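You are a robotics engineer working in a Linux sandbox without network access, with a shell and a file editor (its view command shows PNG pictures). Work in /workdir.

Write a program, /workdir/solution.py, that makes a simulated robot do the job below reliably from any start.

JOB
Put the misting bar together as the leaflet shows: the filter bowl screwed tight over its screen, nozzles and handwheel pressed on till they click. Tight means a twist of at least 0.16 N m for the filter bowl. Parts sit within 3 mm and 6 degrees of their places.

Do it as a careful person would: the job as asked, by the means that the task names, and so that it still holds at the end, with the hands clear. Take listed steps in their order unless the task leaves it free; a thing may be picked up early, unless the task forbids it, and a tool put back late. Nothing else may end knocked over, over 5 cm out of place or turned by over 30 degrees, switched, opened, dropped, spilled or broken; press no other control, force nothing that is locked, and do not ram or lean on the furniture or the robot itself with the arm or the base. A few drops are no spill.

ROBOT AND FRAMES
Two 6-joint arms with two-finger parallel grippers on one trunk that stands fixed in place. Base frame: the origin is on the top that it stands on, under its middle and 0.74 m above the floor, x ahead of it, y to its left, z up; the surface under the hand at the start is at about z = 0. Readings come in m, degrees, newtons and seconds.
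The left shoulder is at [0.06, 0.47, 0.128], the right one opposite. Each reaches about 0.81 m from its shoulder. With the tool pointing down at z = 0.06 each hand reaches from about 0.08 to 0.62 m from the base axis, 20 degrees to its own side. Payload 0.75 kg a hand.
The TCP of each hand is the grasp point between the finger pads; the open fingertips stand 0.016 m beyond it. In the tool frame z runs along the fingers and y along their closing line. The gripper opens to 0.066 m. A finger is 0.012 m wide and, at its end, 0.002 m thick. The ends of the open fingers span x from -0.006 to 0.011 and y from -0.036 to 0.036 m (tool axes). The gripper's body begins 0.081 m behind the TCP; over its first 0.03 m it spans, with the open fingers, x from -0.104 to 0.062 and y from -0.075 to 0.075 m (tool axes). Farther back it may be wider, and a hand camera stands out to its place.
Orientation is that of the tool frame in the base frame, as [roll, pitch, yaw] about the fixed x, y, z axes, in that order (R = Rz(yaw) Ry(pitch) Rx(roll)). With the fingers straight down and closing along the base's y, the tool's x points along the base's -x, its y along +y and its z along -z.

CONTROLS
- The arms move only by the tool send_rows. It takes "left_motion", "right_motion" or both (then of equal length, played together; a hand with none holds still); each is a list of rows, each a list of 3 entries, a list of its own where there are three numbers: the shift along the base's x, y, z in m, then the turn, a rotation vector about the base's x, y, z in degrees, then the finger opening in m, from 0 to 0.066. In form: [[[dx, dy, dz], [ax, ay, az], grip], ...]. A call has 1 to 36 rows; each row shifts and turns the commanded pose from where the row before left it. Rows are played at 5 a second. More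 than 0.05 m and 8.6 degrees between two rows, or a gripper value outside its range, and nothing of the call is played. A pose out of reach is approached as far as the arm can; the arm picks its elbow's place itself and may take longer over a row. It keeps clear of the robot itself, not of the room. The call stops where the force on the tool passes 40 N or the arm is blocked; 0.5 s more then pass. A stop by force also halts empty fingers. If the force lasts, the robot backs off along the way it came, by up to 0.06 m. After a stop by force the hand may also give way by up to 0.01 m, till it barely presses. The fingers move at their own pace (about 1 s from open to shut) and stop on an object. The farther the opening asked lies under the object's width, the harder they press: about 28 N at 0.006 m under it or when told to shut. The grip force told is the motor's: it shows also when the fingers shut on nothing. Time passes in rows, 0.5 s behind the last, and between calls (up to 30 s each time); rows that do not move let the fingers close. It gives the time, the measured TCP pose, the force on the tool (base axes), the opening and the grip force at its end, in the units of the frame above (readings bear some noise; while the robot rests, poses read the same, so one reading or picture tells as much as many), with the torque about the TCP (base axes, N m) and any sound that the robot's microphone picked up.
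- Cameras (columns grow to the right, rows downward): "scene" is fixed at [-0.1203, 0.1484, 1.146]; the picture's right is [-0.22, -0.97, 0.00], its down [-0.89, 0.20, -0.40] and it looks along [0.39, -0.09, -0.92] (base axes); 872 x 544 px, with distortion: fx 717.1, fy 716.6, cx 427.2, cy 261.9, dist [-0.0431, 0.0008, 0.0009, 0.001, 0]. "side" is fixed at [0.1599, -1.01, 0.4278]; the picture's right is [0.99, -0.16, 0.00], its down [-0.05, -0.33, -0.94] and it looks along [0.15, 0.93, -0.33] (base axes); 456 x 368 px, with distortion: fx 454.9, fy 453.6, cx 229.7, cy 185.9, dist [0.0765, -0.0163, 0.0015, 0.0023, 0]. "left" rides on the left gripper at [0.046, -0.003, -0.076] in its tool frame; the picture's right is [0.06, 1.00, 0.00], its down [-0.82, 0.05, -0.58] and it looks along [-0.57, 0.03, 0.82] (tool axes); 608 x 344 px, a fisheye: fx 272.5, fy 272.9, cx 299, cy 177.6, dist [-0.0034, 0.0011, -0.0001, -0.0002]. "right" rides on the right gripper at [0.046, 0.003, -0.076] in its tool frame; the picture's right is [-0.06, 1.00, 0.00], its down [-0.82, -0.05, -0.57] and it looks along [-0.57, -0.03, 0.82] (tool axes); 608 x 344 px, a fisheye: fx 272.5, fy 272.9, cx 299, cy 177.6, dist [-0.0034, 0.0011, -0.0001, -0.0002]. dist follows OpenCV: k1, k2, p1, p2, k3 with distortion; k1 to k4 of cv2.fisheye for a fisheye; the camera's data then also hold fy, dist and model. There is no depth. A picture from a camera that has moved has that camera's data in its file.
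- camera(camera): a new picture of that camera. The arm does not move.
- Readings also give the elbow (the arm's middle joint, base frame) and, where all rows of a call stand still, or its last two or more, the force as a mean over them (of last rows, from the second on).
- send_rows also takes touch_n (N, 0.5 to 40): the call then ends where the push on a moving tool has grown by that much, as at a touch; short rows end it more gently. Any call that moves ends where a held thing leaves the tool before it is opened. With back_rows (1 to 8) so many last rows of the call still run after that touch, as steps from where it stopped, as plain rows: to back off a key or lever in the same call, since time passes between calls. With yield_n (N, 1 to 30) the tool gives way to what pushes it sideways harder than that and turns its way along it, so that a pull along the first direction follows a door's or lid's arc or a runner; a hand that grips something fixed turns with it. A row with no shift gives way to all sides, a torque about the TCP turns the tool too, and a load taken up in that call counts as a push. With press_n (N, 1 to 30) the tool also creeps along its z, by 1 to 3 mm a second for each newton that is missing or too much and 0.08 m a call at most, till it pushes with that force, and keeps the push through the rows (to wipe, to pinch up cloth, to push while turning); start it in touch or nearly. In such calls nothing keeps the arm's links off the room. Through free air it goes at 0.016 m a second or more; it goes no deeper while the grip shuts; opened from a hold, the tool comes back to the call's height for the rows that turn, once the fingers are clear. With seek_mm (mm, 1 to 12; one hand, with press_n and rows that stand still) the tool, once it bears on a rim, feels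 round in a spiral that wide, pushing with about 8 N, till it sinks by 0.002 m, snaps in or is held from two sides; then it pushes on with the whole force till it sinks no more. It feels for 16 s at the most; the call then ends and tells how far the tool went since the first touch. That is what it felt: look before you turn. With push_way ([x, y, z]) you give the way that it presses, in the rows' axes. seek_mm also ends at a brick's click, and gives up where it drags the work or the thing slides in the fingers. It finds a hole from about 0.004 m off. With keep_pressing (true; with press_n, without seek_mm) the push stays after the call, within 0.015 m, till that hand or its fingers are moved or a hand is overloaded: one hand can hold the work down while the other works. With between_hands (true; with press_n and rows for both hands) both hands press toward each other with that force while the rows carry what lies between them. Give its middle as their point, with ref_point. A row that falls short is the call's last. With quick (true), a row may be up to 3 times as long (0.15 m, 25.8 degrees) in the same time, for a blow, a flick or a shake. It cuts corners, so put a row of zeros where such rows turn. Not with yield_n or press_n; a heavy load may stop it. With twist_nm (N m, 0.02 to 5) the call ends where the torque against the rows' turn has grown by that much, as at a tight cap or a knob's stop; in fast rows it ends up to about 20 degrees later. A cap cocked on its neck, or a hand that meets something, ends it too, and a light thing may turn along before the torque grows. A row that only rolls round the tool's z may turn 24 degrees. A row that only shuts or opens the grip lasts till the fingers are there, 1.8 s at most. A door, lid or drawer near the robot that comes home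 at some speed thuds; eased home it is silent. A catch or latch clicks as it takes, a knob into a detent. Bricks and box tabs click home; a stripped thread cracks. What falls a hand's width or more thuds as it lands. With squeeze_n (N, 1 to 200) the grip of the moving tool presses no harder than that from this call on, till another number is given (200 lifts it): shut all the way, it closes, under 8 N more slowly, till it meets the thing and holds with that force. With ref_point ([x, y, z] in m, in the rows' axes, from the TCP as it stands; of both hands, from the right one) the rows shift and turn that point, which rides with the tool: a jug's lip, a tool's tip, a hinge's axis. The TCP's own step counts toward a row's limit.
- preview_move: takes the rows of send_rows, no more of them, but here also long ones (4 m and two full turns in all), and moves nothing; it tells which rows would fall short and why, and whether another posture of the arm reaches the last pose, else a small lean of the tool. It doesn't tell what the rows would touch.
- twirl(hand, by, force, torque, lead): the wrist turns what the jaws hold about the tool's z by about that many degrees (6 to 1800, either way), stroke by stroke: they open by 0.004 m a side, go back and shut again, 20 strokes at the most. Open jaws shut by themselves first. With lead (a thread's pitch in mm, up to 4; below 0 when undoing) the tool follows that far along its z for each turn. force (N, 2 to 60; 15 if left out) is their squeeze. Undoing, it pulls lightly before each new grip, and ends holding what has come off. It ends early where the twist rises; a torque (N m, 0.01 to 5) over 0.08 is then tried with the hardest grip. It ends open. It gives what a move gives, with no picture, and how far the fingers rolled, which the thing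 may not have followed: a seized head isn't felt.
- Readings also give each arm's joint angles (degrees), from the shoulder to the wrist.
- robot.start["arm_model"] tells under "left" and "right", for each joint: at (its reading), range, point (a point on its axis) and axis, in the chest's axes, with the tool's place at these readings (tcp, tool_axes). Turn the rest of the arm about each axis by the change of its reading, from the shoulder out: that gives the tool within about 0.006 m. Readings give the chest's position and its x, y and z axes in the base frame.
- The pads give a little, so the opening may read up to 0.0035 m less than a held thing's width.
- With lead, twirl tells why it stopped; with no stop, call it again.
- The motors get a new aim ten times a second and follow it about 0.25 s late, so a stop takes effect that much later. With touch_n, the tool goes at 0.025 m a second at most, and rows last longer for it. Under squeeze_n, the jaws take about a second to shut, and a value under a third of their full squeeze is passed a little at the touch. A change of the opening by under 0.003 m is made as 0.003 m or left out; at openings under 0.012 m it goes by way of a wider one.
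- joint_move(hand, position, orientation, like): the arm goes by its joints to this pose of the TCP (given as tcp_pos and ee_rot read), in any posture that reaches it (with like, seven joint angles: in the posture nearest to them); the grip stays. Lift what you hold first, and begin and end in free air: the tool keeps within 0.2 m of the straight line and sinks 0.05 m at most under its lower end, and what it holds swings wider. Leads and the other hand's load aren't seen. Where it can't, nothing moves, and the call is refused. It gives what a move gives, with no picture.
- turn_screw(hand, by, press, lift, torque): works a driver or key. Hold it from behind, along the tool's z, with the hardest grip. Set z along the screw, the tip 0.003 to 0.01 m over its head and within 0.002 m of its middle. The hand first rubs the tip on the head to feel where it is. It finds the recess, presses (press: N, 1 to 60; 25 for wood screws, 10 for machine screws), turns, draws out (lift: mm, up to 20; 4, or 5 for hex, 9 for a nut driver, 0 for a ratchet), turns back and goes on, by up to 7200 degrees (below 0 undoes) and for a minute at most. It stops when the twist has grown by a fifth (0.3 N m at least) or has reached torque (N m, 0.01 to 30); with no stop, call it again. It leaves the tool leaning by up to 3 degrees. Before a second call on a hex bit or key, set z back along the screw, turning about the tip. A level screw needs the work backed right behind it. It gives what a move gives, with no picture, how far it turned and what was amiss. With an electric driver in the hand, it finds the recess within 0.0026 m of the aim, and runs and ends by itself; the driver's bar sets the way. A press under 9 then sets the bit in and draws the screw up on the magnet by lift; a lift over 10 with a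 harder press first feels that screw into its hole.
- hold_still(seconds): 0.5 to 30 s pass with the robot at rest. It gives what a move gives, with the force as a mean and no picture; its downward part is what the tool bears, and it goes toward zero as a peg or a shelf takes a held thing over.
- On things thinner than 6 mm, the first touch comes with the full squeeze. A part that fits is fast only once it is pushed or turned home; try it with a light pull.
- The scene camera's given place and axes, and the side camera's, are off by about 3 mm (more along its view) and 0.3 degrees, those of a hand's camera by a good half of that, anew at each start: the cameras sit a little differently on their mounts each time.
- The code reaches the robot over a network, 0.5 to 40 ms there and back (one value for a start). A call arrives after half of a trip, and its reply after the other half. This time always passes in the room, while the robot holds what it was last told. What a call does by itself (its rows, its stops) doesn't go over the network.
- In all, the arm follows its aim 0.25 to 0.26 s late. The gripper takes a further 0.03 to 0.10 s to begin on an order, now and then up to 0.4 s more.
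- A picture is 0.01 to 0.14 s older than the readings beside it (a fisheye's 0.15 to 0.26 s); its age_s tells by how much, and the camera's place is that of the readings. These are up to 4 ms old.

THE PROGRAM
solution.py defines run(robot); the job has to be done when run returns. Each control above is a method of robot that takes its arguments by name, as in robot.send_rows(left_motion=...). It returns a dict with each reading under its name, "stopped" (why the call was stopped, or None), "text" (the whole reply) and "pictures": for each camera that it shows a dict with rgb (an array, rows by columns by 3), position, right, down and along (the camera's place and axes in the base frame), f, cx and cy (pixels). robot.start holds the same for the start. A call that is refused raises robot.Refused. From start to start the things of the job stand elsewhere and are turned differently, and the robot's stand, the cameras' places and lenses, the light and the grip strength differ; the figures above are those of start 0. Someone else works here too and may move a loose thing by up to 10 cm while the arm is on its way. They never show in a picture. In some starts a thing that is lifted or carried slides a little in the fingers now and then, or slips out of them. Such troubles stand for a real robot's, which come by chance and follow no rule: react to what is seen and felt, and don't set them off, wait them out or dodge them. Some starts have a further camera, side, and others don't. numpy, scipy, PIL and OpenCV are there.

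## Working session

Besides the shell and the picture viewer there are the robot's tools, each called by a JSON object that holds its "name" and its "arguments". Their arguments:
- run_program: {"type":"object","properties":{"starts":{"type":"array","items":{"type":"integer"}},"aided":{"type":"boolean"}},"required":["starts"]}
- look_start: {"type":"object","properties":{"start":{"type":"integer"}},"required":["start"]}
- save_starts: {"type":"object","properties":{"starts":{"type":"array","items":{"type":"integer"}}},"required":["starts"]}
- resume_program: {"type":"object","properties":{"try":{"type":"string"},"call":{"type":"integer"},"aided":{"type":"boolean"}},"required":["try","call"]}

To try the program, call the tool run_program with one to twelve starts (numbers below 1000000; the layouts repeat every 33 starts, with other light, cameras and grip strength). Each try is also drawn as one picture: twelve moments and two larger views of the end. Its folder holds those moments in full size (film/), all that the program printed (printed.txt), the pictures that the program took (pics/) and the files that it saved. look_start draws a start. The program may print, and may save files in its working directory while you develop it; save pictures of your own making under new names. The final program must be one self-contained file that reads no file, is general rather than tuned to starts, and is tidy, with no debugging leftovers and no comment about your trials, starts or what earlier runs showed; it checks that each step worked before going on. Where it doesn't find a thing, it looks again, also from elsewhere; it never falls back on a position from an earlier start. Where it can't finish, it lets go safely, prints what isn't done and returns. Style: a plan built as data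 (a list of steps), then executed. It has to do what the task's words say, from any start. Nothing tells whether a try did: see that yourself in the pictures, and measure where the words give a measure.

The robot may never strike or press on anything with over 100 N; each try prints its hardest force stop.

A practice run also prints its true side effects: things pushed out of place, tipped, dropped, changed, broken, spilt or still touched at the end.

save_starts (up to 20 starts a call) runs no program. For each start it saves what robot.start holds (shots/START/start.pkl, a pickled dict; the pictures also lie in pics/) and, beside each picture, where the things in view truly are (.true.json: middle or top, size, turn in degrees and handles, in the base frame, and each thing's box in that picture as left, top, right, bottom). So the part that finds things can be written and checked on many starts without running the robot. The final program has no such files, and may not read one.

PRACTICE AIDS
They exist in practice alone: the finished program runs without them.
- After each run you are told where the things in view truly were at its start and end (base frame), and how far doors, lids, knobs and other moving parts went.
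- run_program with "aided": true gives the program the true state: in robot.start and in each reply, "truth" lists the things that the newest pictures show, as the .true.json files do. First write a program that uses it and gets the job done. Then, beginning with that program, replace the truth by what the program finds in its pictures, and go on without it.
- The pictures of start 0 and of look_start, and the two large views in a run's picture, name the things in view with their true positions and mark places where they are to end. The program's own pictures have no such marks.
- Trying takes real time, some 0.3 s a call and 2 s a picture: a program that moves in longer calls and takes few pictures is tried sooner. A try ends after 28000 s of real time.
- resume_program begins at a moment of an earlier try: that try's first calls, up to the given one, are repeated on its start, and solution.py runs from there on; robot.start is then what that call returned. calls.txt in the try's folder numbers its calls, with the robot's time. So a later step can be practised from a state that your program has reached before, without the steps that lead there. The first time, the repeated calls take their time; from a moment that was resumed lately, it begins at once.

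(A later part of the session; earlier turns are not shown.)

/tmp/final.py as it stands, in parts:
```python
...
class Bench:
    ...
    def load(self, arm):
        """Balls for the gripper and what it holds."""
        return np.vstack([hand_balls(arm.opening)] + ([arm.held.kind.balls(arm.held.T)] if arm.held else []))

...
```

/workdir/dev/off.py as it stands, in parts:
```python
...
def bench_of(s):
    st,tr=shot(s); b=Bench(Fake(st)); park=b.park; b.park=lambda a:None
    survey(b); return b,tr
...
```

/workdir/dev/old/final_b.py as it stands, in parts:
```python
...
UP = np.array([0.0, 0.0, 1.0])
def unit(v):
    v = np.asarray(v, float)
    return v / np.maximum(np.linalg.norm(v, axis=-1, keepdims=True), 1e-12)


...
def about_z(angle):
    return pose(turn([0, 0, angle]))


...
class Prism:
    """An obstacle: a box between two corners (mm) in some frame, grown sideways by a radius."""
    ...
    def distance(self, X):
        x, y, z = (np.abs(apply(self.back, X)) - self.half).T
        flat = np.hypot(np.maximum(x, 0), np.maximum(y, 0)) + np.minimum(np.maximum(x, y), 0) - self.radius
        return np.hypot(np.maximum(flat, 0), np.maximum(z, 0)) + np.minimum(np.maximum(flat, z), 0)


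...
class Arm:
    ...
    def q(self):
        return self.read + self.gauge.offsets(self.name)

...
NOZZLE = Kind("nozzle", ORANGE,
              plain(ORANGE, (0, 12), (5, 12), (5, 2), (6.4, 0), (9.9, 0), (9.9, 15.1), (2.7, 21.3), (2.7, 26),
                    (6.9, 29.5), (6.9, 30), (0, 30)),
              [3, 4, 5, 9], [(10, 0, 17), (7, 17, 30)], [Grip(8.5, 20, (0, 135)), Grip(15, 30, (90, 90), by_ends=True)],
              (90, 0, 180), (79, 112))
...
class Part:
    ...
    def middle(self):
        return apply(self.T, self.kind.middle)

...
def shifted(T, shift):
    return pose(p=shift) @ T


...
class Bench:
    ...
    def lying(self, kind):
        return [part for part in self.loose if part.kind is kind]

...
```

```bash
cd /workdir/dev && cat look.py
```

```text
from bench import *

ROBOT_POST = [Lathe(plain(BLACK, (0, 0), (64, 0), (64, 30), (0, 30))),
              Lathe(plain(BLACK, (0, 0), (32, 0), (32, 600), (75, 620), (75, 830), (0, 830)),
                    pose(turn([0, -0.245, 0])))]
ARM_FOOT = plain(BLACK, (0, 0), (108, 0), (108, 16), (70, 16), (70, 165), (0, 165))
# The score from which a part counts as found.
SURE = {RISER: 0.55, WHEEL: 0.45, SCREEN: 0.45, BOWL: 0.45, NOZZLE: 0.35}


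def picture(bench, name):
    view = prepare(View(bench.robot.camera(camera=name)["pictures"][name]), bench.greys[name])
    view.name, view.area = name, TOP
    if name in HANDS:
        view.read = bench.gauge.chains[name].inverse(view.given @ inv(bench.gauge.mounts[name]))[0][0]
    return view


def without_robot(bench, view):
    """Leave the post, the arms' feet and the arms out of a picture."""
    solids, balls = list(ROBOT_POST), []
    for arm in bench.arms:
        foot = pose(p=arm.chain.shoulder * [1, 1, 0])
        solids += [Lathe(ARM_FOOT, foot), block([-175, -58, 0], [0, 58, 78], BLACK, frame=foot)]
        if arm.name != view.name:
            balls.append(arm_balls(arm.chain, arm.q, bench.load(arm))[0])
    hide(view, solids, inv(bench.gauge.camera(view)), np.vstack(balls))
    return view


def hand_picture(bench, arm, mount=False):
    """A hand camera's picture without its fingers, which may first serve to find how the camera is mounted."""
    view = picture(bench, arm.name)
    if mount:
        bench.gauge.sight(view, fingers(arm.opening), lambda x: inv(bench.gauge.mount(arm.name, x)),
                          doubt_about([0, 0, 0], 0.15, 0.4 * MM), 0.4, up=-UP)
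    hide_fingers(view, fingers(arm.opening, inv(bench.gauge.mount(arm.name))))
    return view


def look_at(bench, arms, point, distance, mount=False, **how):
    """A picture of a point by the first of these arms that can get one."""
    for arm in arms:
        T = bench.viewpoint(arm, point, distance, **how)
        if T is not None:
            bench.reach(arm, T)
            view = hand_picture(bench, arm, mount)
            view.area = point[:2] + np.array([[-1], [1]]) * (distance + 0.04)
            return view
    return None


def finder(bench, view):
    return Finder(view, bench.gauge.camera(view), bench.floor)


def sight_pipe(bench, view, least=0.45):
    """Learn from the pipe's edges in a picture, if they are about where they are expected."""
    gauge = bench.gauge
    eye = apply(inv(gauge.pipe()), gauge.camera(view)[:3, 3])
    T0 = inv(gauge.camera(view)) @ gauge.pipe()  #dbg
    fit = gauge.sight(view, bench.pipe_solids(), lambda x: inv(gauge.camera(view, x)) @ gauge.pipe(x),
                      doubt_about(eye, 0.08, 0.3 * MM), least)
    say('    pipe', view.name, fit.score, fit.count, mm(gap(T0, fit.T)), keep('pipe', view, bench))  #dbg
    return fit


def check_pipe(bench, view):
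    """Follow the pipe from close by; only if that explains the picture clearly better has it shifted."""
    gauge = bench.gauge
    gauge.loosen_pipe(0.15, 0.5 * MM)
    still = sight_pipe(bench, view, 0.33)
    if still.score < 0.45 and still.count >= 30:
        cov, least = gauge.cov.copy(), max(0.4, still.score + 0.12)
        gauge.loosen_pipe(2, 6 * MM)
        if sight_pipe(bench, view, least).score < least:
            gauge.cov = cov
            if still.score < 0.25:
                raise Trouble("the pipe is not where it was")


def find_pipe(bench, view):
    """Find the pipe anywhere in a picture."""
    colours = [BRASS, BLACK] + sorted({part.kind.colours[0] for part in bench.fitted.values()} & {RED, ORANGE})
    sort = Sort("misting pipe", bench.pipe_solids(), colours, [STEM, 0, 40], 300, headings([STEM, 0], 45))
    for _, _, T in finder(bench, view).find([sort], 1, 0.5):
        bench.gauge.loosen_pipe(2, 0.01, about_upright(T))
        return sight_pipe(bench, view).score >= 0.45
    return False


def about_upright(T):
    return shifted(about_z(np.arctan2(T[1, 0], T[0, 0])), T[:3, 3] * [1, 1, 0])


def find_leaflet(bench, view):
    for _, _, T in finder(bench, view).find([LEAFLET], 1, 0.6):
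        bench.leaflet = T


def missing(bench, kind):
    """How many parts of a kind must lie about."""
    used = list(bench.fitted.values()) + [arm.held for arm in bench.arms if arm.held]
    return STOCK[kind] - sum(part.kind is kind for part in used)


def hide_known(bench, view):
    back = inv(bench.gauge.camera(view))
    hide(view, bench.pipe_solids()[1:], back @ bench.gauge.pipe())
    if bench.leaflet is not None:
        hide(view, LEAFLET.solids, back @ bench.leaflet)


def can_rest(bench, kind, T):
    """The cups that risers stand in are on a board."""
    return not cup_round(kind, T) or bench.floor(T[None, :3, 3])[0] or len(bench.boards) < 2


def take_stock(bench, view, found=()):
    """Bring the list of loose parts up to date from a picture. One that it should show and does not counts for less."""
    hide_known(bench, view)
    if view.name == "scene" or len(bench.boards) < 2:
        find_boards(bench, view)
    look, found = finder(bench, view), list(found)
    for kinds in ([WHEEL], [SCREEN, BOWL], [RISER], [NOZZLE]):
        kinds = [kind for kind in kinds if missing(bench, kind)]
        if kinds:
            found += [Part(kind, T, score) for score, kind, T in look.find(kinds, sum(map(STOCK.get, kinds)), 0.3)
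                      if score > SURE[kind] and can_rest(bench, kind, T)]
    if view.name == "scene":
        found = [part for part in found if not any(map(part.matches, bench.phantoms))]
    for part in bench.loose:
        part.score *= 0.6 if look.shows(part.middle) else 1
    parts, bench.loose = sorted(bench.loose + found, key=lambda part: -part.score), []
    for part in parts:
        wanted = len(bench.lying(part.kind)) < missing(bench, part.kind)
        if wanted and part.score > 0.15 and not any(map(part.matches, bench.loose)):
            bench.loose.append(part)
    say('  stock', view.name, keep('stock', view, bench, *[(p.kind, p.T) for p in bench.loose]))  #dbg
    for p in bench.loose: say('     ', where(p)) if look.shows(p.middle) else 0  #dbg


def overview(bench):
    """The scene camera's picture, with the arms out of the way and the leaflet and the pipe found."""
    if bench.leaflet is None:
        find_leaflet(bench, without_robot(bench, picture(bench, "scene")))
    for arm in bench.arms:
        bench.park(arm)
    view = without_robot(bench, picture(bench, "scene"))
    find_leaflet(bench, view)
    if bench.gauge.pipe_guess is not None:
        bench.gauge.loosen_pipe(0.15, 0.5 * MM)
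    if (bench.gauge.pipe_guess is None or sight_pipe(bench, view).score < 0.45) and not find_pipe(bench, view):
        if not any(find_pipe(bench, other) for other in sweep(bench, view)):
            raise Trouble("the pipe is not to be seen")
    return view


def find_boards(bench, view):
    """Note the boards that a picture shows, and keep those that it does not."""
    found = [T for _, _, T in finder(bench, view).find([BOARD], 2, 0.55)]
    others = [T for T in bench.boards if all(np.linalg.norm((T - new)[:3, 3]) > 0.15 for new in found)]
    bench.boards = (found + others)[:2]


def survey(bench):
    """Take stock of the whole table."""
    view = overview(bench)
    take_stock(bench, view)
    bench.cloth = finder(bench, view).cloth()
    return view


def sweep(bench, scene):
    """Pictures from all over the table, first of the places that the scene camera sees worst: at each a hand
    camera's, and the scene camera's with the arm moved there."""
    chart = Chart(scene, bench.gauge.camera(scene), [0.08, -0.53], [0.65, 0.6], 0.01)
    points = np.array([(x, y, 0.01) for x in (0.17, 0.35, 0.53) for y in (-0.44, -0.22, 0, 0.22, 0.44)])
    hidden = [(~chart.known & (np.linalg.norm(chart.X - point, axis=2) < 0.13)).sum() for point in points]
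    for point in points[np.argsort(hidden)[::-1]]:
        view = look_at(bench, [arm for arm in bench.nearest_arms(point) if not arm.held], point, 0.2)
        if view is not None:
            yield without_robot(bench, view)
            yield without_robot(bench, picture(bench, "scene"))


def search(bench, wanted):
    """Look for so many loose parts of each kind, from elsewhere too if the scene camera does not show them all."""
    others = sweep(bench, survey(bench))
    while any(sum(part.score > SURE[kind] + 0.08 for part in bench.lying(kind)) < wanted[kind] for kind in wanted):
        view = next(others, None)
        if view is None:
            bench.phantoms.clear()
            return
        take_stock(bench, view)


def look_closely(bench, arm, part):
    """Look down on a loose part and its neighbours; the part of its kind that is now nearest to where it was."""
    point, failures = part.middle, len(bench.mishaps_near(part.middle))
    view = look_at(bench, [arm, arm.other], point, 0.085 + 0.6 * part.kind.length, twist=(0, 50, -50)[failures % 3],
                   lean=35 * ((part.kind is not NOZZLE) != (failures % 2)))
    if view is None:
        return part
    look = finder(bench, without_robot(bench, view))
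    score, T = look.follow(part.kind, part.T, look.doubt(part.kind, part.T))
    say('    standing', score, T[2, 2])  #dbg
    standing = [Part(part.kind, T, score + 0.08)] if score > 0.6 and T[2, 2] > 0.9 else []
    for i, T in enumerate(bench.boards):
        if np.linalg.norm(T[:3, 3] - point) < 0.2:
            score, T = look.follow(BOARD, T, look.doubt(BOARD, T, 0.0015, 2))
            bench.boards[i] = T if score > 0.6 else bench.boards[i]
    bench.loose.remove(part)
    known = list(bench.loose)
    take_stock(bench, view, standing)
    nearby = [new for new in bench.lying(part.kind) if new not in known]
    if not any(map(part.matches, nearby)):
        bench.phantoms.append(part)
    if not nearby:
        raise Trouble("the %s is not where it was" % part.kind.name)
    return min(nearby, key=lambda new: np.linalg.norm(new.middle - point))


def calibrate(bench, name):
    """Learn an arm's zero errors from views of the pipe."""
    arm, side = bench.arms[HANDS.index(name)], 1 if name == "left" else -1
    before, good = (bench.gauge.x.copy(), bench.gauge.cov.copy()), 0
    toward = np.sign(apply(inv(bench.gauge.pipe()), arm.chain.shoulder)[0])
    for x, distance, twist, lean, cant in ((90, 0.17, 0, 0, 0), (110, 0.12, 60, 15, 0), (0, 0.13, 20, 45, 0),
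                                           (60, 0.12, -50, 10, 15), (130, 0.1, 30, 0, -15)):
        point = apply(bench.gauge.pipe(), [toward * x * MM, 0, 0.06]) + bench.rng.normal(0, 0.005, 3)
        view = look_at(bench, [arm], point, distance, True, twist=side * twist, lean=lean, cant=side * cant)
        good += view is not None and sight_pipe(bench, view).score > 0.6
    say('  offsets', name, np.degrees(bench.gauge.offsets(name)), good)  #dbg
    if good < 3:
        bench.gauge.x, bench.gauge.cov = before
        raise Trouble("the %s camera does not show the pipe plainly" % name)


def mark_held(bench, arm):
    """Refine the pose of a part that has just been grasped, more boldly if the grasp was jostled, and note how it
    shows. Whether it was seen."""
    part, view, mount = arm.held, hand_picture(bench, arm), bench.gauge.mount(arm.name)
    seen, back, bold = inv(mount) @ part.T, inv(part.T), 1 + (np.linalg.norm(arm.miss(PAD)) > 3 * MM)
    how = dict(up=(arm.tool @ part.T)[2, :3], others=fingers(arm.opening, back))
    shift = np.array([0.7 * bold, 0.3, 0.7 * bold]) * MM
    cov = doubt_about(apply(back, PAD), [0.5, 1.5 * bold, 1], shift, back[:3, :3])
    fit = refine(view, part.kind.solids, seen, seen, cov, (3 * bold, 2 * bold, 2, 2), **how)
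    shown = fit.score > 0.18
    if not shown:
        fit = locate(view, part.kind.solids, seen, 16 * cov / bold ** 2, **how)
    if fit.score > 0.45:
        part.T = mount @ fit.T
    say('    ref', shown, fit.score, mm(gap(pose(p=PAD), mount @ fit.T @ back @ pose(p=PAD))), keep('ref', view, bench, (part.kind, arm.tool @ part.T)))  #dbg
    part.marks = Marks(view, mount, part.kind, part.T)
    return shown or fit.score > 0.45


def sight_held(bench, arm, view):
    """Follow the held part if it has slid between the pads, and leave it out of the picture. Whether it was seen."""
    part = arm.held
    T = part.marks.follow(view)
    moved = 'LOST' if T is None else 'SLID' if np.abs(T - part.T).max() > 1e-6 else ''  #dbg
    if T is not None:
        part.T = T
    say('    held', *getattr(part.marks, 'told', ()), moved, keep('held', view, bench, (part.kind, arm.tool @ part.T)))  #dbg
    hide(view, part.kind.solids, inv(bench.gauge.mount(arm.name)) @ part.T)
    return T is not None


def sight_seat(bench, view, seat, high):
    """How well a picture shows the seat's part there, about so much too high, and the part's pose from its seat."""
    pipe, kept = bench.gauge.pipe(), [part for other, part in bench.fitted.items() if other is not seat]
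    cov = doubt_about([0, 0, 0], [1, 1, 0.01], np.array([0.5 * MM, 0.5 * MM, seat.entry / 4]))
    solids = PIPE + [solid for part in kept if part.kind is not SCREEN for solid in part.kind.solids_at(part.T)]
    others = [Moved(solid, inv(seat.T)) for solid in solids]
    score, T = finder(bench, view).follow(seat.kind, pipe @ seat.T @ at(z=high / MM), cov, others)
    say('    seat', seat.name, score, mm(gap(pipe @ seat.T, T)), keep('seat', view, bench, (seat.kind, T)))  #dbg
    return score, inv(pipe @ seat.T) @ T
```

```bash
cd /workdir/dev && cat bench.py kinds.py
```

```text
from rig import *
from marks import *

PARKED = np.radians([0, -25, 95, 0, 80, 0])
CLUTTER = Prism([-2000, -2000, -500], [2000, 2000, 65])
STOCK = {WHEEL: 1, SCREEN: 1, BOWL: 1, RISER: 4, NOZZLE: 4}


def pointing(heading, lean=0.0, cant=0.0):
    """The tool's axes: fingers down, leant toward the heading and canted sideways (degrees), its camera beyond."""
    return Rotation.from_euler("ZYX", [heading, -lean, cant], degrees=True).as_matrix() @ np.diag([-1.0, 1, -1])


class Bench:
    """What is known of the table and the arms, and how to move there."""

    def __init__(self, robot):
        self.robot, self.rng = robot, np.random.default_rng(0)
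        self.gauge = Gauge(robot.start, {name: Chain(robot.start, name) for name in HANDS})
        self.arms = left, right = [Arm(robot, name, self.gauge) for name in HANDS]
        left.other, right.other = right, left
        self.greys = {name: table_grey(View(robot.start["pictures"][name])) for name in HANDS + ("scene",)}
        self.leaflet, self.boards, self.cups, self.cloth, self.loose, self.phantoms = None, [], [], [], [], []
        self.fitted, self.begun, self.home, self.mishaps, self.tries = {}, set(), set(), [], 0

    @property
    def floors(self):
        plate = [] if self.gauge.pipe_guess is None else [Prism([-168, -45, 0], [183, 45, 8], self.gauge.pipe())]
        return [TABLE] + plate + [Prism([-110, -100, 0], [110, 100, 8], T) for T in self.boards]

    def floor(self, X):
        """The height of the table, board or plate under some points."""
        return 0.008 * np.any([floor.distance(X * [1, 1, 0] + UP * 0.004) < -MM for floor in self.floors], 0)

    def lying(self, kind):
        return [part for part in self.loose if part.kind is kind]

    def pipe_solids(self):
        return PIPE + [solid for part in self.fitted.values() for solid in part.kind.solids_at(part.T)]

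    def things(self, but=None):
        """All that stands on the floors; but is a loose part or a seat to leave out."""
        things = FIXTURES + self.cups + [r for part in self.loose if part is not but for r in part.kind.rods(part.T)]
        if self.leaflet is not None:
            face = self.leaflet @ at(-101) @ pose(turn([0, np.pi / 6, 0]))
            things += [Prism([0, -213, 0], [170, 213, 312], face)]
        if self.gauge.pipe_guess is not None:
            T = self.gauge.pipe()
            posts = [(16, 55, STEM), (9, 80, STEM), (23, 68, HEAD)] + [(11, 71, x) for x in SOCKETS]
            things += [Prism([-182, -17, 0], [180, 17, 46], T)] + [rod(r, 0, top, T @ at(x)) for r, top, x in posts]
            things += [r for seat, part in self.fitted.items() if seat is not but for r in part.kind.rods(T @ part.T)]
        return things

    def obstacles(self, arm, but=None, parked=False):
        """The things and the other arm, as it stands or else parked."""
        other = arm.other
        balls = hand_balls(0)[:16] if parked or np.abs(other.goal - PARKED).max() < 0.2 else self.load(other)
        limbs = arm_balls(other.chain, PARKED if parked else other.q, balls)[0]
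        return self.things(but) + [rod(r, -r, r, at(x, y, z)) for x, y, z, r in limbs / MM] + stand(other.chain)

    def load(self, arm):
        """Balls for the gripper and what it holds."""
        return np.vstack([hand_balls(arm.opening)] + ([arm.held.kind.balls(arm.held.T)] if arm.held else []))

    def room(self, arm, Q, balls, obstacles):
        """The arm's clearance in each posture, with these balls on its tool."""
        body = arm_balls(arm.chain, Q, balls)
        own = np.linalg.norm(body[:, 13:29, None, :3] - body[:, None, :9, :3], axis=3) - body[:, 13:29, None, 3] - 0.03
        return np.minimum.reduce([clearance(body, obstacles), clearance(body[:, 9:], stand(arm.chain), 0.04) - 6 * MM,
                                  own.min((1, 2))])

    def way(self, arm, goal, balls, obstacles):
        """A chain of postures to the goal that keeps the farther from things, and from anything low that may have been
        overlooked, the farther it is from its ends. If none is found, less is asked."""
        ends, lists = np.array([arm.goal, goal]), (obstacles, [CLUTTER])
        at_ends = [self.room(arm, ends, balls, things) - slack for things, slack in zip(lists, (MM, 0.01))]

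        def are_free(Q):
            away = np.linalg.norm((Q[:, None] - ends) * [1, 1, 1, 0.5, 0.5, 0.25], axis=2)
            return np.all([self.room(arm, Q, balls, things) >= np.minimum(0.02, (room + growth * away).min(1))
                           for things, room in zip(lists, at_ends)], 0)

        lifts = [shifted(T, UP * h) for T in arm.chain.forward(ends)[2] for h in (0.03, 0.07, 0.12, 0.18)]
        likely = np.vstack([arm.chain.inverse(lifts)[0], PARKED])
        for growth in (0.06, 0.06, 0.04, 0.025, 0.015, 0.008):
            pairs = likely[self.rng.integers(len(likely), size=(2, 40))]
            blends = np.where(self.rng.random((40, 6)) < 0.5, *pairs)
            around = np.repeat(ends, 100, 0) + self.rng.normal(0, 0.4, (200, 6)) * self.rng.random((200, 1))
            around = around[are_free(around)]
            Q = np.vstack([likely, blends, self.rng.permutation(around)[:40]])
            path = route(*ends, Q[(arm.chain.room(Q) > 0) & are_free(Q)], are_free)
            if path is not None:
                return path
        raise Trouble("there is no free way for the %s arm" % arm.name)

    def travel(self, arm, goal):
        """Go to a posture through free air."""
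        balls, obstacles = self.load(arm), self.obstacles(arm) + self.floors
        path = self.way(arm, goal, balls, obstacles)
        for i, q in enumerate(path):
            if i:
                arm.swing(q, rest=2 * (i == len(path) - 1 or not arm.aim_known))
            if not arm.aim_known and self.room(arm, arm.q, balls, obstacles)[0] > 0.015:
                arm.regain_aim()

    def lifted(self, arm, T, least=0.0):
        """The tool's pose raised, by at least so much, till it is in free air or nothing more is gained."""
        heights, balls = np.arange(0, 0.145, 0.01), self.load(arm)
        ups = np.array([shifted(T, UP * h) for h in heights])
        Q, slack = arm.chain.inverse(ups)
        room = self.room(arm, Q, balls, self.obstacles(arm) + self.floors)
        worth = (np.minimum(room, 0.02) + 0.3 * np.minimum(clearance(carried(ups, balls), [CLUTTER]), 0.02)
                 + np.minimum(heights - least, 0) - 0.01 * heights)
        reached = (np.minimum.accumulate(slack) > min(slack[0], 0) - 0.02) & (np.abs(Q - Q[0]).max(1) < 1.2)
        return ups[np.where(reached, worth, -np.inf).argmax()]

    def rise(self, arm, least=0.0):
        T = self.lifted(arm, arm.target, least)
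        if T[2, 3] > arm.target[2, 3] + MM:
            arm.slide(T)
        self.spread(arm)

    def reach(self, arm, T):
        """Bring the tool to a pose: up, across and down, with the other arm out of the way unless it holds a part."""
        if not arm.other.held:
            self.park(arm.other)
        self.rise(arm)
        above = self.lifted(arm, T)
        self.travel(arm, arm.chain.inverse(above)[0][0])
        if above[2, 3] > T[2, 3] + MM:
            arm.slide(T)

    def spread(self, arm):
        """Open empty fingers wide, once they have room."""
        if not arm.held and arm.grip < arm.WIDEST:
            if self.room(arm, arm.q, hand_balls(arm.WIDEST), self.obstacles(arm) + self.floors)[0] > 3 * MM:
                arm.fingers_to(arm.WIDEST)

    def park(self, arm):
        if np.abs(arm.goal - PARKED).max() > 0.15:
            self.rise(arm)
            self.travel(arm, PARKED)

    def viewpoint(self, arm, point, distance, twist=0, lean=0, cant=0):
        """A free pose of the tool, as near as may be to this twist, lean and cant, that has the point well in view."""
        way = point - arm.chain.shoulder
        heading = np.degrees(np.arctan2(way[1], way[0]))
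        tries = np.array([(a, b, c, d) for a in (0, -25, 25, -50, 50, -90, 90) for b in (0, -15, 15, 30, 45)
                          for c in (0, -20, 20) for d in (0, 0.04, 0.09)])
        axes = [pointing(heading + twist + a, lean + b, cant + c) for a, b, c, _ in tries]
        T = np.array([pose(R, point - R @ [0.012, 0, distance + more]) for R, more in zip(axes, tries[:, 3])])
        Q, slack = arm.chain.inverse(T)
        room = self.room(arm, Q, self.load(arm), self.obstacles(arm, parked=True) + self.floors + [CLUTTER])
        cost = np.abs(tries) @ [0.005, 0.015, 0.015, 12] - 10 * room
        cost[(slack < 0.05) | (room < 0.012) | (np.abs(Q[:, 3]) > 2.4)] = np.inf
        return T[cost.argmin()] if np.isfinite(cost.min()) else None

    def nearest_arms(self, point):
        return sorted(self.arms, key=lambda arm: np.linalg.norm(point - arm.chain.shoulder))

    def mishaps_near(self, point):
        """The tool's poses of grasps that failed near a point."""
        return [T for T in self.mishaps if np.linalg.norm(point - T[:3, 3]) < 0.03]

    def forget(self, seat):
        self.fitted.pop(seat, None)
        self.home.discard(seat)
from world import *


class Sort:
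    """A sort of thing that can be looked for: its solids, the colours that tell it, the point that the first of them
    centres on, how far it reaches from there, and the poses that it may rest in with that point over the origin."""

    def __init__(self, name, solids, colours, middle, reach, rests):
        self.name, self.solids, self.colours = name, solids, colours
        self.middle, self.reach, self.rests, self.propped = np.array(middle) * MM, reach * MM, rests, []


def headings(middle, count, span=2 * np.pi):
    return [about_z(span * k / count) @ at(-middle[0], -middle[1]) for k in range(count)]


BOARD = Sort("parts board", [block([-110, -100, 0], [110, 100, 8], WOOD, rim=True)], [WOOD], [0, 0, 8], 150,
             headings([0, 0], 24, np.pi))
LEAFLET = Sort("leaflet", [Hull([(-99, -211, 3), (-99, 211, 3), (54, 211, 268), (54, -211, 268), (96, 170, 0),
                                 (96, -170, 0)], WHITE, [(0, 1), (1, 2), (2, 3), (3, 0)])], [WHITE], [-22, 0, 135], 270,
               [about_z(a) @ at(22) for a in np.radians(range(-48, 49, 8))])


# Where the pads take a part (mm from its foot), how wide it is there, between which angles the fingers may stand to its
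# axis, how far beyond the TCP it lies, and whether it is taken by its two ends.
Grip = namedtuple("Grip", "height width slants depth by_ends", defaults=[11, False])


class Kind(Sort):
    """A sort of part, turned about its z. In mm from its foot: the profile and its creases, rods (radius, from, to)
    that cover it, and its grips. It may rest at the given tilts, most likely the first, or be propped up at others."""

    def __init__(self, name, colour, profile, creases, bulk, grips, tilts, propped=()):
        self.profile, self.creases, self.bulk, self.grips = profile, creases, bulk, grips
        body, = solids = self.solids_at(np.eye(4))
        self.length, self.radius = body.z.max(), body.r.max()
        reach = np.hypot(self.length / 2, self.radius)
        super().__init__(name, solids, [colour], UP * self.length / 2 / MM, reach / MM, [])
        self.skin = np.vstack([apply(T, np.c_[body.r, 0 * body.r, body.z]) for T in headings([0, 0], 16)])
        self.rests, self.propped = ([T for tilt in some for T in self.resting(tilt)] for some in (tilts, propped))

    def resting(self, tilt):
        """Poses on the table at this tilt, headed all ways."""
        R = turn([0, np.radians(tilt), 0])
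        rest = pose(R, [-R[0] @ self.middle, 0, -(self.skin @ R[2]).min()])
        return [T @ rest for T in headings([0, 0], 18 if tilt % 180 else 1)]

    def solids_at(self, T):
        return [Lathe(self.profile, T, self.creases)]

    def rods(self, T):
        return [rod(radius, z0, z1, T) for radius, z0, z1 in self.bulk]

    def balls(self, T):
        balls = [(0, 0, z, radius) for radius, z0, z1 in self.bulk
                 for z in np.linspace(z0 + radius / 2, z1 - radius / 2, 1 + int((z1 - z0) / radius))]
        return carried(T[None], np.array(balls) * MM)[0]


def plain(colour, *points):
    return [(r, z, colour) for r, z in points]


WHEEL = Kind("handwheel", RED,
             plain(RED, (0, 12), (4.5, 12), (4.5, 0), (10.6, 0), (10.6, 15.3), (19.3, 15.3), (19.3, 24.7), (0, 27)),
             [2, 3, 5, 6], [(11, 0, 16), (20, 15, 27)], [Grip(20.5, 39, (0, 90)), Grip(6, 21, (150, 180))],
             (0, 180, 60, 90))
SCREEN = Kind("filter screen", BLUE,
              [(8.6, 9, BLUE), (8.6, 0, BLUE), (12.5, 0, BLUE), (12.5, 9, BLUE), (12, 9, MESH), (12, 27.7, BLUE),
               (12.5, 27.7, BLUE), (12.5, 30.7, BLUE), (12, 30.7, MESH), (12, 49.4, BLUE), (12.5, 49.4, BLUE),
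               (12.5, 58, BLUE), (8.6, 58, BLUE), (8.6, 49.4, MESH), (8.6, 9, NONE)],
              [1, 2, 3, 6, 7, 10, 11, 12, 13], [(13, 0, 58)], [Grip(53, 25, (0, 110), 13)], (0, 90))
BOWL = Kind("filter bowl", BLUE,
            [(0, 14, CLEAR), (18, 14, BLUE), (18, 0, BLUE), (21.7, 0, BLUE), (21.7, 13.4, BLUE), (20.4, 13.4, CLEAR),
             (20.4, 62.6, CLEAR), (0, 62.6, NONE)],
            [2, 3, 4, 6], [(22, 0, 63)], [Grip(36, 41, (0, 110)), Grip(6, 43, (150, 180))], (0, 180, 91))
RISER = Kind("riser", BLACK,
             plain(BLACK, (0, 0), (3.5, 0), (5.7, 5), (5.7, 26), (8.3, 26), (8.3, 33), (5.8, 33), (5.8, 78), (4.9, 78),
                   (4.9, 86), (2.8, 90), (0, 90)),
             [1, 2, 4, 5, 7, 10], [(6, 0, 90), (8.5, 26, 33)], [Grip(45, 11.6, (0, 110))], (0, 93), (85, 100))
NOZZLE = Kind("nozzle", ORANGE,
              plain(ORANGE, (0, 12), (5, 12), (5, 2), (6.4, 0), (9.9, 0), (9.9, 15.1), (2.7, 21.3), (2.7, 26),
                    (6.9, 29.5), (6.9, 30), (0, 30)),
              [3, 4, 5, 9], [(10, 0, 17), (7, 17, 30)], [Grip(8.5, 20, (0, 135)), Grip(15, 30, (90, 90), by_ends=True)],
              (90, 0, 180), (79, 112))
KINDS = (WHEEL, SCREEN, BOWL, RISER, NOZZLE)  #dbg
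CUP = [Lathe(plain(WOOD, (11, 0), (11, 16), (6.5, 16), (6.5, 0)), creases=[])]


class Part:
    """A part and its pose: in the base frame while loose, in the tool's while held, in the pipe's once fitted."""

    def __init__(self, kind, T, score=1.0):
        self.kind, self.T, self.score, self.grip, self.marks = kind, T, score, kind.grips[0], None

    @property
    def middle(self):
        return apply(self.T, self.kind.middle)

    def matches(self, other):
        return other.kind is self.kind and np.linalg.norm(self.middle - other.middle) < 1.6 * self.kind.radius
```

```bash
cd /workdir && ls shots/2 shots/2/pics && python3 -c "
import json
d=json.load(open('shots/2/pics/000_scene.true.json'))
print(json.dumps(d)[:2500])"; cat dev/t_surv.py; cat dev/off.py | head -60
```

```text
shots/2:
pics
start.pkl

shots/2/pics:
000_left.json
000_left.png
000_left.true.json
000_right.json
000_right.png
000_right.true.json
000_scene.json
000_scene.png
000_scene.true.json
000_side.json
000_side.png
000_side.true.json
{"time_s": 0.0, "things": [{"name": "misting pipe", "centre": [0.246, 0.004, 0.04], "size": [0.365, 0.09, 0.08], "yaw": -91.0, "tilt": 0, "foot_top_z": [0.0, 0.08], "box": [328, 266, 548, 339]}, {"name": "black riser", "centre": [0.404, -0.249, 0.053], "size": [0.017, 0.017, 0.09], "yaw": -92.0, "tilt": 0, "foot_top_z": [0.008, 0.098], "box": [565, 178, 581, 200]}, {"name": "black riser", "centre": [0.402, -0.301, 0.053], "size": [0.017, 0.017, 0.09], "yaw": -92.0, "tilt": 0, "foot_top_z": [0.008, 0.098], "box": [594, 175, 612, 199]}, {"name": "black riser", "centre": [0.4, -0.353, 0.053], "size": [0.017, 0.017, 0.09], "yaw": -92.0, "tilt": 0, "foot_top_z": [0.008, 0.098], "box": [623, 174, 641, 196]}, {"name": "black riser", "centre": [0.397, -0.405, 0.053], "size":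 [0.017, 0.017, 0.09], "yaw": -92.0, "tilt": 0, "foot_top_z": [0.008, 0.098], "box": [652, 171, 672, 194]}, {"name": "filter screen", "centre": [0.371, 0.275, 0.037], "size": [0.026, 0.026, 0.058], "yaw": -88.0, "tilt": 0, "foot_top_z": [0.008, 0.066], "box": [260, 234, 283, 259]}, {"name": "orange mist nozzle", "centre": [0.309, -0.408, 0.018], "size": [0.02, 0.02, 0.03], "yaw": -70.0, "tilt": 90, "foot_top_z": [0.008, 0.028], "box": [657, 231, 677, 247]}, {"name": "orange mist nozzle", "centre": [0.195, -0.251, 0.01], "size": [0.02, 0.02, 0.03], "yaw": 56.0, "tilt": 90, "foot_top_z": [0.0, 0.02], "box": [581, 306, 601, 322]}, {"name": "orange mist nozzle", "centre": [0.352, -0.074, 0.01], "size": [0.02, 0.02, 0.03], "yaw": 146.0, "tilt": 90, "foot_top_z": [0.0, 0.02], "box": [467, 228, 483, 248]}, {"name": "orange mist nozzle", "centre": [0.455, -0.335, 0.018], "size": [0.02, 0.02, 0.03], "yaw": -76.0, "tilt": 90, "foot_top_z": [0.008, 0.028], "box": [599, 161, 618, 175]}, {"name": "filter bowl", "centre": [0.369, 0.37, 0.04], "size": [0.044, 0.044, 0.063], "yaw": -178.0, "tilt": 0, "foot_top_z": [0.008, 0.071], "box": [198, 236, 234, 271]}, {"name": "red handwheel", "centre": [0.285, 0.251, 0.022], "size": [0.04, 0.04, 0.027], "yaw": 165.0, "tilt": 0, "foot_top_z": [0.008, 0.035], "box": [278, 283, 302, 307]}, {"name": "seed cloth", "centre": [0.277, -0.5, 0.024], "corners": [[0.227, -0.546, 0.008], [0.369, -0.518, 0.001], [0.328, -0.454, 0.013], [0.178, -0.481, 0.014]], "top_z": 0.073, "own_corners": [[0.178, -0.481, 0.014], [0.252, -0.509, 0.001], [0.369, -0.518, 0.001], [0.269, -0.46, 0.038]], "lies_open": 0.14, "box": [689, 206, 759, 306]}, {"name": "parts board", "centre": [0.356, -0.32
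from off import *
import time
for s in map(int,sys.argv[1:]):
    t=time.time()
    try: b,tr=bench_of(s)
    except Trouble as e: print(s,'TROUBLE',e); continue
    out=[]
    for p in b.loose:
        d=[(np.linalg.norm(np.array(x.get('centre',[9,9,9]))[:2]-p.middle[:2]),x['name']) for x in tr]
        dd,n=min(d)
        if dd>0.008: out.append('%s?%s %.0f sc%.2f'%(p.kind.name,n,dd*1000,p.score))
    print(s,'boards',[(T[:2,3]*1000).round() for T in b.boards],'n',len(b.loose),'minsc %.2f'%min(p.score for p in b.loose),out,'%.0fs'%(time.time()-t),flush=True)
from job import *
import job, log, json, glob, sys
def shot(s):
    st=pickle.load(open(f'/workdir/shots/{s}/start.pkl','rb'))
    tr=json.load(open(glob.glob(f'/workdir/shots/{s}/pics/*scene.true.json')[0]))
    return st,(tr if isinstance(tr,list) else tr['things'])
class Fake:
    class Refused(Exception): pass
    def __init__(s,st): s.start=st
    def camera(s,camera): return s.start
def bench_of(s):
    st,tr=shot(s); b=Bench(Fake(st)); park=b.park; b.park=lambda a:None
    survey(b); return b,tr
def slant_of(G): return np.degrees(np.arctan2(-G[2,0],-G[2,2]))
```

```bash
cd /workdir && cat dev/rig.py; cat dev/wrap.py dev/log.py dev/tri.sh
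```

```text
from world import *
from log import *

HANDS = ("left", "right")


class Trouble(Exception):
    """A step did not go as meant."""


class Gauge:
    """A Kalman filter for the joints' zero errors, the cameras' mounts and the pipe's place."""

    SLOT = {"left": 0, "right": 12, "scene": 24, "pipe": 30}

    def __init__(self, start, chains):
        self.chains, self.x = chains, np.zeros(36)
        self.mounts = {name: inv(chain.tool(chain.read(start, name))) @ View(start["pictures"][name]).given
                       for name, chain in chains.items()}
        arm = [np.diag(np.radians([1, 0.7, 1, 2.5, 2.5, 2.5]) ** 2), doubt_about([0, 0, 0], 0.25, 0.002)]
        self.cov = block_diag(*arm, *arm, doubt_about([0, 0, 0], 0.35, 0.004), np.zeros((6, 6)))
        self.pipe_guess = None

    def share(self, name, x, skip=0):
        first = self.SLOT[name] + skip
        return (self.x if x is None else x)[first:first + 6]

    def offsets(self, name, x=None):
        return self.share(name, x)

    def mount(self, name, x=None):
        return self.mounts[name] @ nudge(self.share(name, x, 6))

    def pipe(self, x=None):
        return self.pipe_guess @ nudge(self.share("pipe", x))

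    def camera(self, view, x=None):
        if view.name == "scene":
            return view.given @ nudge(self.share("scene", x))
        chain = self.chains[view.name]
        return chain.tool(view.read + self.offsets(view.name, x)) @ self.mount(view.name, x)

    def loosen_pipe(self, angle, shift, guess=None):
        """Allow for the pipe having turned (degrees) and slid (m) on the table, or begin anew from a guess."""
        if guess is not None:
            self.pipe_guess, self.x[30:], self.cov[30:], self.cov[:, 30:] = guess, 0, 0, 0
        self.cov[30:, 30:] += np.diag(np.array([1e-4, 1e-4, np.radians(angle), shift, shift, 1e-5]) ** 2)

    def slope(self, predict, origin, x):
        v = gap(origin, predict(x))
        return v, np.stack([gap(origin, predict(x + d)) - v for d in np.eye(36) * 1e-6], 1) / 1e-6

    def sight(self, view, solids, predict, blur, least, **how):
        """Fit solids to a picture where predict(x) expects them, and learn from the fit if it scores enough."""
        prior = predict(self.x)
        H = self.slope(predict, prior, self.x)[1]
        fit = locate(view, solids, prior, 2 * H @ self.cov @ H.T + 4 * blur, **how)
        if fit.score >= least:
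            soften = np.linalg.inv(np.eye(6) + fit.info @ blur)
            info, pull, x = soften @ fit.info, soften @ fit.pull, self.x
            for _ in range(2):
                v, H = self.slope(predict, fit.T, x)
                cov = np.linalg.solve(np.eye(36) + self.cov @ H.T @ info @ H, self.cov)
                x = self.x + cov @ H.T @ (pull - info @ (v + H @ (self.x - x)))
            self.x, self.cov = x, (cov + cov.T) / 2
        return fit


def between(A, B, shares):
    """Poses on the straight way from A to B."""
    w = rotvec(B[:3, :3] @ A[:3, :3].T)
    return np.array([pose(turn(w * s) @ A[:3, :3], A[:3, 3] + (B[:3, 3] - A[:3, 3]) * s) for s in shares])


class Arm:
    """Moves one arm to true postures, allowing for its joints' zero errors, give and friction."""

    GIVE = np.radians([0.2, 0.185, 0.17, 0.7, 0.8, 0.6])
    FRICTION = np.radians([0.24, 0.05, 0.15, 0.1, 0.12, 0.28])
    LOAD_FRICTION = np.radians([0, 0.11, 0.1, 0, 0, 0])
    WIDEST = 0.066

    def __init__(self, robot, name, gauge):
        self.robot, self.name, self.gauge, self.chain = robot, name, gauge, gauge.chains[name]
        self.side, self.trim, self.push = np.zeros(6), np.zeros(6), np.zeros(3)
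        self.grip, self.sounds, self.other, self.held = self.WIDEST, [], None, None
        self.note(robot.start)
        self.lose_aim()

    @property
    def q(self):
        return self.read + self.gauge.offsets(self.name)

    @property
    def tool(self):
        return self.chain.tool(self.q)

    @property
    def goal(self):
        return self.wanted + self.gauge.offsets(self.name)

    @property
    def target(self):
        return self.chain.tool(self.goal)

    @property
    def clicks(self):
        return sum("snap" in sound or "click" in sound for sound in self.sounds)

    def note(self, reply):
        self.reply, self.read = reply, self.chain.read(reply, self.name)
        self.opening = reply[self.name + "_opening"]
        self.sounds += [line.partition(" ")[2] for line in reply["text"].splitlines() if line.startswith("heard")]
        said(self)  #dbg

    def lose_aim(self):
        """After a stop the commanded pose is known only roughly, till regain_aim sets it afresh."""
        self.aim, self.wanted, self.aim_known = self.chain.tool(self.read), self.read, False
        self.trim, self.push = np.zeros(6), np.zeros(3)

    def regain_aim(self):
        if not self.aim_known:
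            self.side, self.trim = np.zeros(6), np.zeros(6)
            q = self.commands(self.read[None], self.side, np.zeros((1, 3)))[0]
            T = self.chain.tool(q)
            try:
                self.note(self.robot.joint_move(
                    hand=self.name, position=T[:3, 3].tolist(), like=np.degrees(np.insert(q, 2, 0)).tolist(),
                    orientation=Rotation.from_matrix(T[:3, :3]).as_euler("xyz", degrees=True).tolist()))
            except self.robot.Refused:
                return
            self.aim, self.wanted, self.aim_known = T, self.read, True
            self.check(self.reply["stopped"])

    def check(self, stopped):
        """A stop sets the commanded poses of both arms to the measured ones."""
        if stopped:
            self.other.read = self.other.chain.read(self.reply, self.other.name)
            self.lose_aim()
            self.other.lose_aim()
            raise Trouble(stopped)

    def commands(self, reads, sides, pushes):
        """The joint aims that bring the readings there while the tool pushes with these forces."""
        points, axes, T = self.chain.forward(reads)
        effort = np.einsum("nji,ni->nj", np.cross(axes, T[:, None, :3, 3] - points), pushes)
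        load, sides = self.chain.weight(reads) - effort, sides * (sides * effort > -1)
        return reads - self.GIVE * load + sides * (self.FRICTION + self.LOAD_FRICTION * np.abs(load)) + self.trim

    def send(self, aims, rest=0, **how):
        """Play rows through these commanded poses, then so many rows at rest. Rows count to a tenth of a millimetre."""
        rows = []
        for T in aims:
            v = gap(self.aim, T)
            for left in range(1 + int(max(np.linalg.norm(v[3:]) / 0.049, np.linalg.norm(v[:3]) / 0.148)), 0, -1):
                shift = np.round((T[:3, 3] - self.aim[:3, 3]) / left, 4)
                w = np.round(np.degrees(rotvec(T[:3, :3] @ self.aim[:3, :3].T)) / left, 2)
                rows.append([shift.tolist(), w.tolist(), self.grip])
                self.aim = pose(turn(np.radians(w)) @ self.aim[:3, :3], self.aim[:3, 3] + shift)
        rows += [[[0, 0, 0], [0, 0, 0], self.grip]] * rest
        for first in range(0, len(rows), 36):
            try:
                self.note(self.robot.send_rows(**{self.name + "_motion": rows[first:first + 36]}, **how))
            except self.robot.Refused as refusal:
                self.check(str(refusal))
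            self.check(self.reply["stopped"] or "out of reach" in self.reply["text"] and "a pose is out of reach")

    def follow(self, Q, push=(0, 0, 0), rest=2, **how):
        """Go through true postures, one a row, while the tool's push changes evenly to the one given."""
        reads, sides = Q - self.gauge.offsets(self.name), []
        for step in np.diff(np.vstack([self.wanted, reads]), axis=0):
            self.side = np.where(np.abs(step) > 3e-4, np.sign(step), self.side)
            sides.append(self.side)
        pushes = np.linspace(self.push, push, len(Q) + 1)[1:]
        self.wanted, self.push = reads[-1], pushes[-1]
        self.send(self.chain.forward(self.commands(reads, np.array(sides), pushes))[2], rest, **how)
        if np.linalg.norm(self.miss(np.zeros(3))) > 0.008: say('    far', self.name, rest, self.aim_known, self.miss(np.zeros(3)) * 1000)  #dbg
        if rest and self.aim_known and np.linalg.norm(self.miss(np.zeros(3))) > 0.025:
            self.check("the %s arm did not get where it was sent" % self.name)

    def roll(self, degrees, step=8.0, **how):
        """Turn the wrist about the tool's z, keeping the push."""
        change = np.eye(6)[5] * self.chain.sense * np.radians(degrees)
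        shares = np.linspace(0, 1, 2 + int(abs(degrees) / step))[1:, None]
        self.follow(self.goal + change * shares, self.push, **how)

    def swing(self, q, rest=2):
        """Go evenly in all joints, easing in and out."""
        start = self.goal
        rows = 2 + int(np.linalg.norm((q - start) * [14, 14, 13, 9, 10, 9]))
        self.trim = self.trim * 0.7 ** (rows - 2)
        share = np.linspace(0, 1, rows + 1)[1:, None]
        self.follow(start + (q - start) * (share - 0.1 * np.sin(2 * np.pi * share)), rest=rest)

    def slide(self, T, step=0.012, push=(0, 0, 0), rest=2):
        """Take the tool along a straight line, by at most so much a row."""
        start = self.target
        v = gap(start, T)
        rows = 1 + int(max(np.linalg.norm(v[3:]) / step, np.linalg.norm(v[:3]) * 0.2 / step,
                           np.linalg.norm(push - self.push) / 5))
        Q, room = self.chain.inverse(between(start, T, np.linspace(0, 1, rows + 1)[1:]))
        if room.min() < -0.1 or np.abs(np.diff(np.vstack([self.goal, Q]), axis=0)).max() > 0.8:
            raise Trouble("the way leaves the arm's reach")
        self.follow(Q, push, rest)

    def miss(self, point):
        """How far a point of the tool (in its frame) lies from where it is wanted."""
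        return apply(self.tool, point) - apply(self.target, point)

    def settle(self, point, way=-UP, near=0.9 * MM):
        """Bring that point of the tool onto its line of approach. The joints stick in small moves, so each try backs
        off and comes in again."""
        T = self.target
        for _ in range(5):
            miss = self.miss(point)
            if np.linalg.norm(miss - 0.6 * way * (miss @ way)) < near:
                break
            change = -0.6 * np.linalg.pinv(self.chain.jacobian(self.q), 0.02)[:, 3:] @ miss
            self.trim = self.trim + change
            if abs(change[0]) > 3e-4:
                self.side = np.r_[np.sign(change[0]), self.side[1:]]
            self.follow(self.chain.inverse([pose(p=-way * back * MM) @ T for back in (6, 12, 12, 6, 0)])[0])

    def fingers_to(self, opening, **how):
        self.grip = float(np.clip(opening, 0, self.WIDEST))
        self.send([], rest=2, **how)
_run=run
def run(robot):
    try: _run(robot)
    except Exception: say(traceback.format_exc()); print(traceback.format_exc()[-600:])
    say('END real %d s'%(time.time()-T0)); dump()
from core import *
import pickle, traceback, time, os
np.set_printoptions(linewidth=200,suppress=True,precision=2)
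OUT=None; TRACE=[]; LOG=[]; T0=time.time(); NOW=[0]; TRUTH=[[]]
def say(*a):
    global OUT
    if OUT is None: OUT=open('out.txt','w')
    print('%4d'%NOW[0],*[round(float(x),2) if isinstance(x,(float,np.floating)) else x for x in a],file=OUT,flush=True)
def said(arm):
    r=arm.reply; NOW[0]=r['time_s']
    for l in r['text'].split('\n'):
        if l.startswith('heard') or 'short' in l or 'clear' in l: say('   ',l[:250])
def mm(v): return v*np.repeat([57.3,1000],3)
def st(arm,tag=''):
    r=arm.reply; n=arm.name
    say('   ',tag,'miss',arm.miss([0,0,.012])*1000,'F',np.array(r.get(n+'_mean force',r[n+'_ft_force'])),'open %.1f'%(arm.opening*1000),r[n+'_grasp_force'])
def keep(tag,view,b,*things):
    LOG.append(dict(tag=tag,t=NOW[0],name=view.name,pic=dict(rgb=cv2.imencode('.png',view.rgb)[1],f=view.f[0],fy=view.f[1],cx=view.c[0],cy=view.c[1],dist=view.dist[:5],model='fisheye' if view.fisheye else '',right=view.given[:3,0],down=view.given[:3,1],along=view.given[:3,2],position=view.given[:3,3]),
        cam=b.gauge.camera(view),mount=b.gauge.mount(view.name) if view.name!='scene' else None,pipe=None if b.gauge.pipe_guess is None else b.gauge.pipe(),opening={a.name:a.opening for a in b.arms},free=cv2.imencode('.png',view.free.astype('uint8'))[1],grey=b.greys[view.name],
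        boards=list(b.boards),things=[(k.name,T.copy()) for k,T in things]))
    return '#%d'%(len(LOG)-1)
def dump(): pickle.dump(LOG,open('log.pkl','wb'))
def where(part): return '%s %s tilt %.0f head %.0f sc %.2f'%(part.kind.name[-6:],(part.middle*1000).round(1),np.degrees(np.arccos(np.clip(part.T[2,2],-1,1))),np.degrees(np.arctan2(part.T[1,2],part.T[0,2])),part.score)
#!/bin/bash
for d in ../runs/$1_*; do echo "== $d snaps $(grep -c 'heard: snap' $d/out.txt) $(grep -h 'heard' $d/out.txt | grep -v 'heard: snap$' | cut -c1-40 | tr -s ' ' | tr '\n' ';')"; grep -h "TROUBLE\|SLID\|LOST\|short\|draw out\|lift 3\|Traceback" $d/out.txt | cut -c1-130; done
```

```bash
cd /workdir/dev && cat > t_edge.py <<'E'
from off import *
def run_of(board, p, axis):
    side=unit(np.cross(axis,UP)); P=Prism([-110,-100,-50],[110,100,50],board)
    r=[]
    for s in (1,-1):
        d=np.arange(0,0.25,0.0005)
        out=P.distance(p*[1,1,0]+s*side*d[:,None])>0
        r.append(d[out.argmax()]*1000)
    return min(r), -P.distance((p*[1,1,0])[None])[0]*1000
for s in map(int,sys.argv[1:]):
    b,tr=bench_of(s)
    boards=[shifted(about_z(np.radians(t['yaw']+(0 if t['size'][0]>t['size'][1] else 90))),np.array(t['centre'])*[1,1,0]) for t in tr if t['name']=='parts board']
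    ris=np.mean([t['centre'] for t in tr if 'riser' in t['name']],0)
    o=[]
    for t in tr:
        if 'nozzle' in t['name'] and t['centre'][2]>0.0155 and 45<t['tilt']<135:
            p=np.array(t['centre']); B=min(boards,key=lambda B:np.linalg.norm(B[:3,3]-p))
            seen=min(b.lying(NOZZLE),key=lambda q:np.linalg.norm(q.middle-p))
            B2=min(b.boards,key=lambda B:np.linalg.norm(B[:3,3]-p))
            if np.linalg.norm(seen.middle-p)>0.02: o.append('unseen edge %.0f'%run_of(B,p,[1,0,0])[1]); continue
            a=run_of(B,p,seen.T[:3,2]); c=run_of(B2,seen.middle,seen.T[:3,2])
            if a[1]<25: o.append('%s run %.0f edge %.0f | seen %.0f %.0f z%.0f tilt%.0f'%('R' if np.linalg.norm((B[:3,3]-ris)[:2])<0.12 else 'W',*a,*c,seen.middle[2]*1000,np.degrees(np.arccos(seen.T[2,2]))))
    print(s,' ;; '.join(o),flush=True)
E
nproc; seq 0 32 | OMP_NUM_THREADS=1 OPENBLAS_NUM_THREADS=1 xargs -P 4 -n 3 python3 t_edge.py | sort -n
```

```text
2
Still running in the background as job /tmp/bash_jobs.1000/9b307f753e44 (pid 4037).Traceback (most recent call last):
  File "/workdir/dev/t_edge.py", line 11, in <module>
    b,tr=bench_of(s)
         ~~~~~~~~^^^
  File "/workdir/dev/off.py", line 13, in bench_of
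    survey(b); return b,tr
    ~~~~~~^^^
  File "/workdir/dev/look.py", line 168, in survey
    view = overview(bench)
  File "/workdir/dev/look.py", line 154, in overview
    if not any(find_pipe(bench, other) for other in sweep(bench, view)):
           ~~~^^^^^^^^^^^^^^^^^^^^^^^^^^^^^^^^^^^^^^^^^^^^^^^^^^^^^^^^^
  File "/workdir/dev/look.py", line 154, in <genexpr>
    if not any(find_pipe(bench, other) for other in sweep(bench, view)):
                                                    ~~~~~^^^^^^^^^^^^^
  File "/workdir/dev/look.py", line 181, in sweep
    view = look_at(bench, [arm for arm in bench.nearest_arms(point) if not arm.held], point, 0.2)
  File "/workdir/dev/look.py", line 46, in look_at
    bench.reach(arm, T)
    ~~~~~~~~~~~^^^^^^^^
  File "/workdir/dev/bench.py", line 129, in reach
    self.travel(arm, arm.chain.inverse(above)[0][0])
    ~~~~~~~~~~~^^^^^^^^^^^^^^^^^^^^^^^^^^^^^^^^^^^^^
  File "/workdir/dev/bench.py", line 104, in travel
    arm.regain_aim()
    ~~~~~~~~~~~~~~^^
  File "/workdir/dev/rig.py", line 127, in regain_aim
    self.note(self.robot.joint_move(
              ^^^^^^^^^^^^^^^^^^^^^
AttributeError: 'Fake' object has no attribute 'joint_move'
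```

```bash
cat /tmp/bash_jobs.1000/9b307f753e44/stdout
```

```text
2
0 
1 R run 4 edge 3 | seen 5 4 z17 tilt108
2 R run 1 edge 1 | seen 2 2 z19 tilt89
3 
4 R run 56 edge 1 | seen 60 1 z16 tilt89
5 R run 5 edge 4 | seen 4 4 z17 tilt96
6 R run 16 edge 16 | seen 16 16 z21 tilt84
7 
9 R run 7 edge 5 | seen 8 5 z18 tilt75 ;; R run 50 edge 15 | seen 49 16 z20 tilt75
10 
11 
12 R run 22 edge 18 | seen 17 14 z17 tilt92
13 
14 R run 31 edge 20 | seen 0 21 z18 tilt91
15 R run 32 edge 21 | seen 30 20 z21 tilt77
16 R run 26 edge 14 | seen 28 15 z17 tilt94 ;; R run 0 edge 5 | seen 0 3 z17 tilt104
17 
18 
19 
20 R run 31 edge 24 | seen 30 23 z18 tilt90 ;; R run 28 edge 7 | seen 30 7 z17 tilt81
21 R run 22 edge 15 | seen 20 14 z21 tilt101
22 R run 10 edge 10 | seen 9 9 z18 tilt91
23 R run 0 edge -1 | seen 0 -3 z15 tilt87
24 R run 12 edge 12 | seen 12 11 z18 tilt74 ;; R run 19 edge 17 | seen 12 10 z22 tilt8
25 R run 5 edge 2 | seen 6 2 z18 tilt88
26 
27 R run 28 edge 24 | seen 30 25 z18 tilt90
28 
29 
30 R run 12 edge 11 | seen 9 8 z18 tilt87
31 R run 6 edge 5 | seen 5 5 z17 tilt88
32 
```

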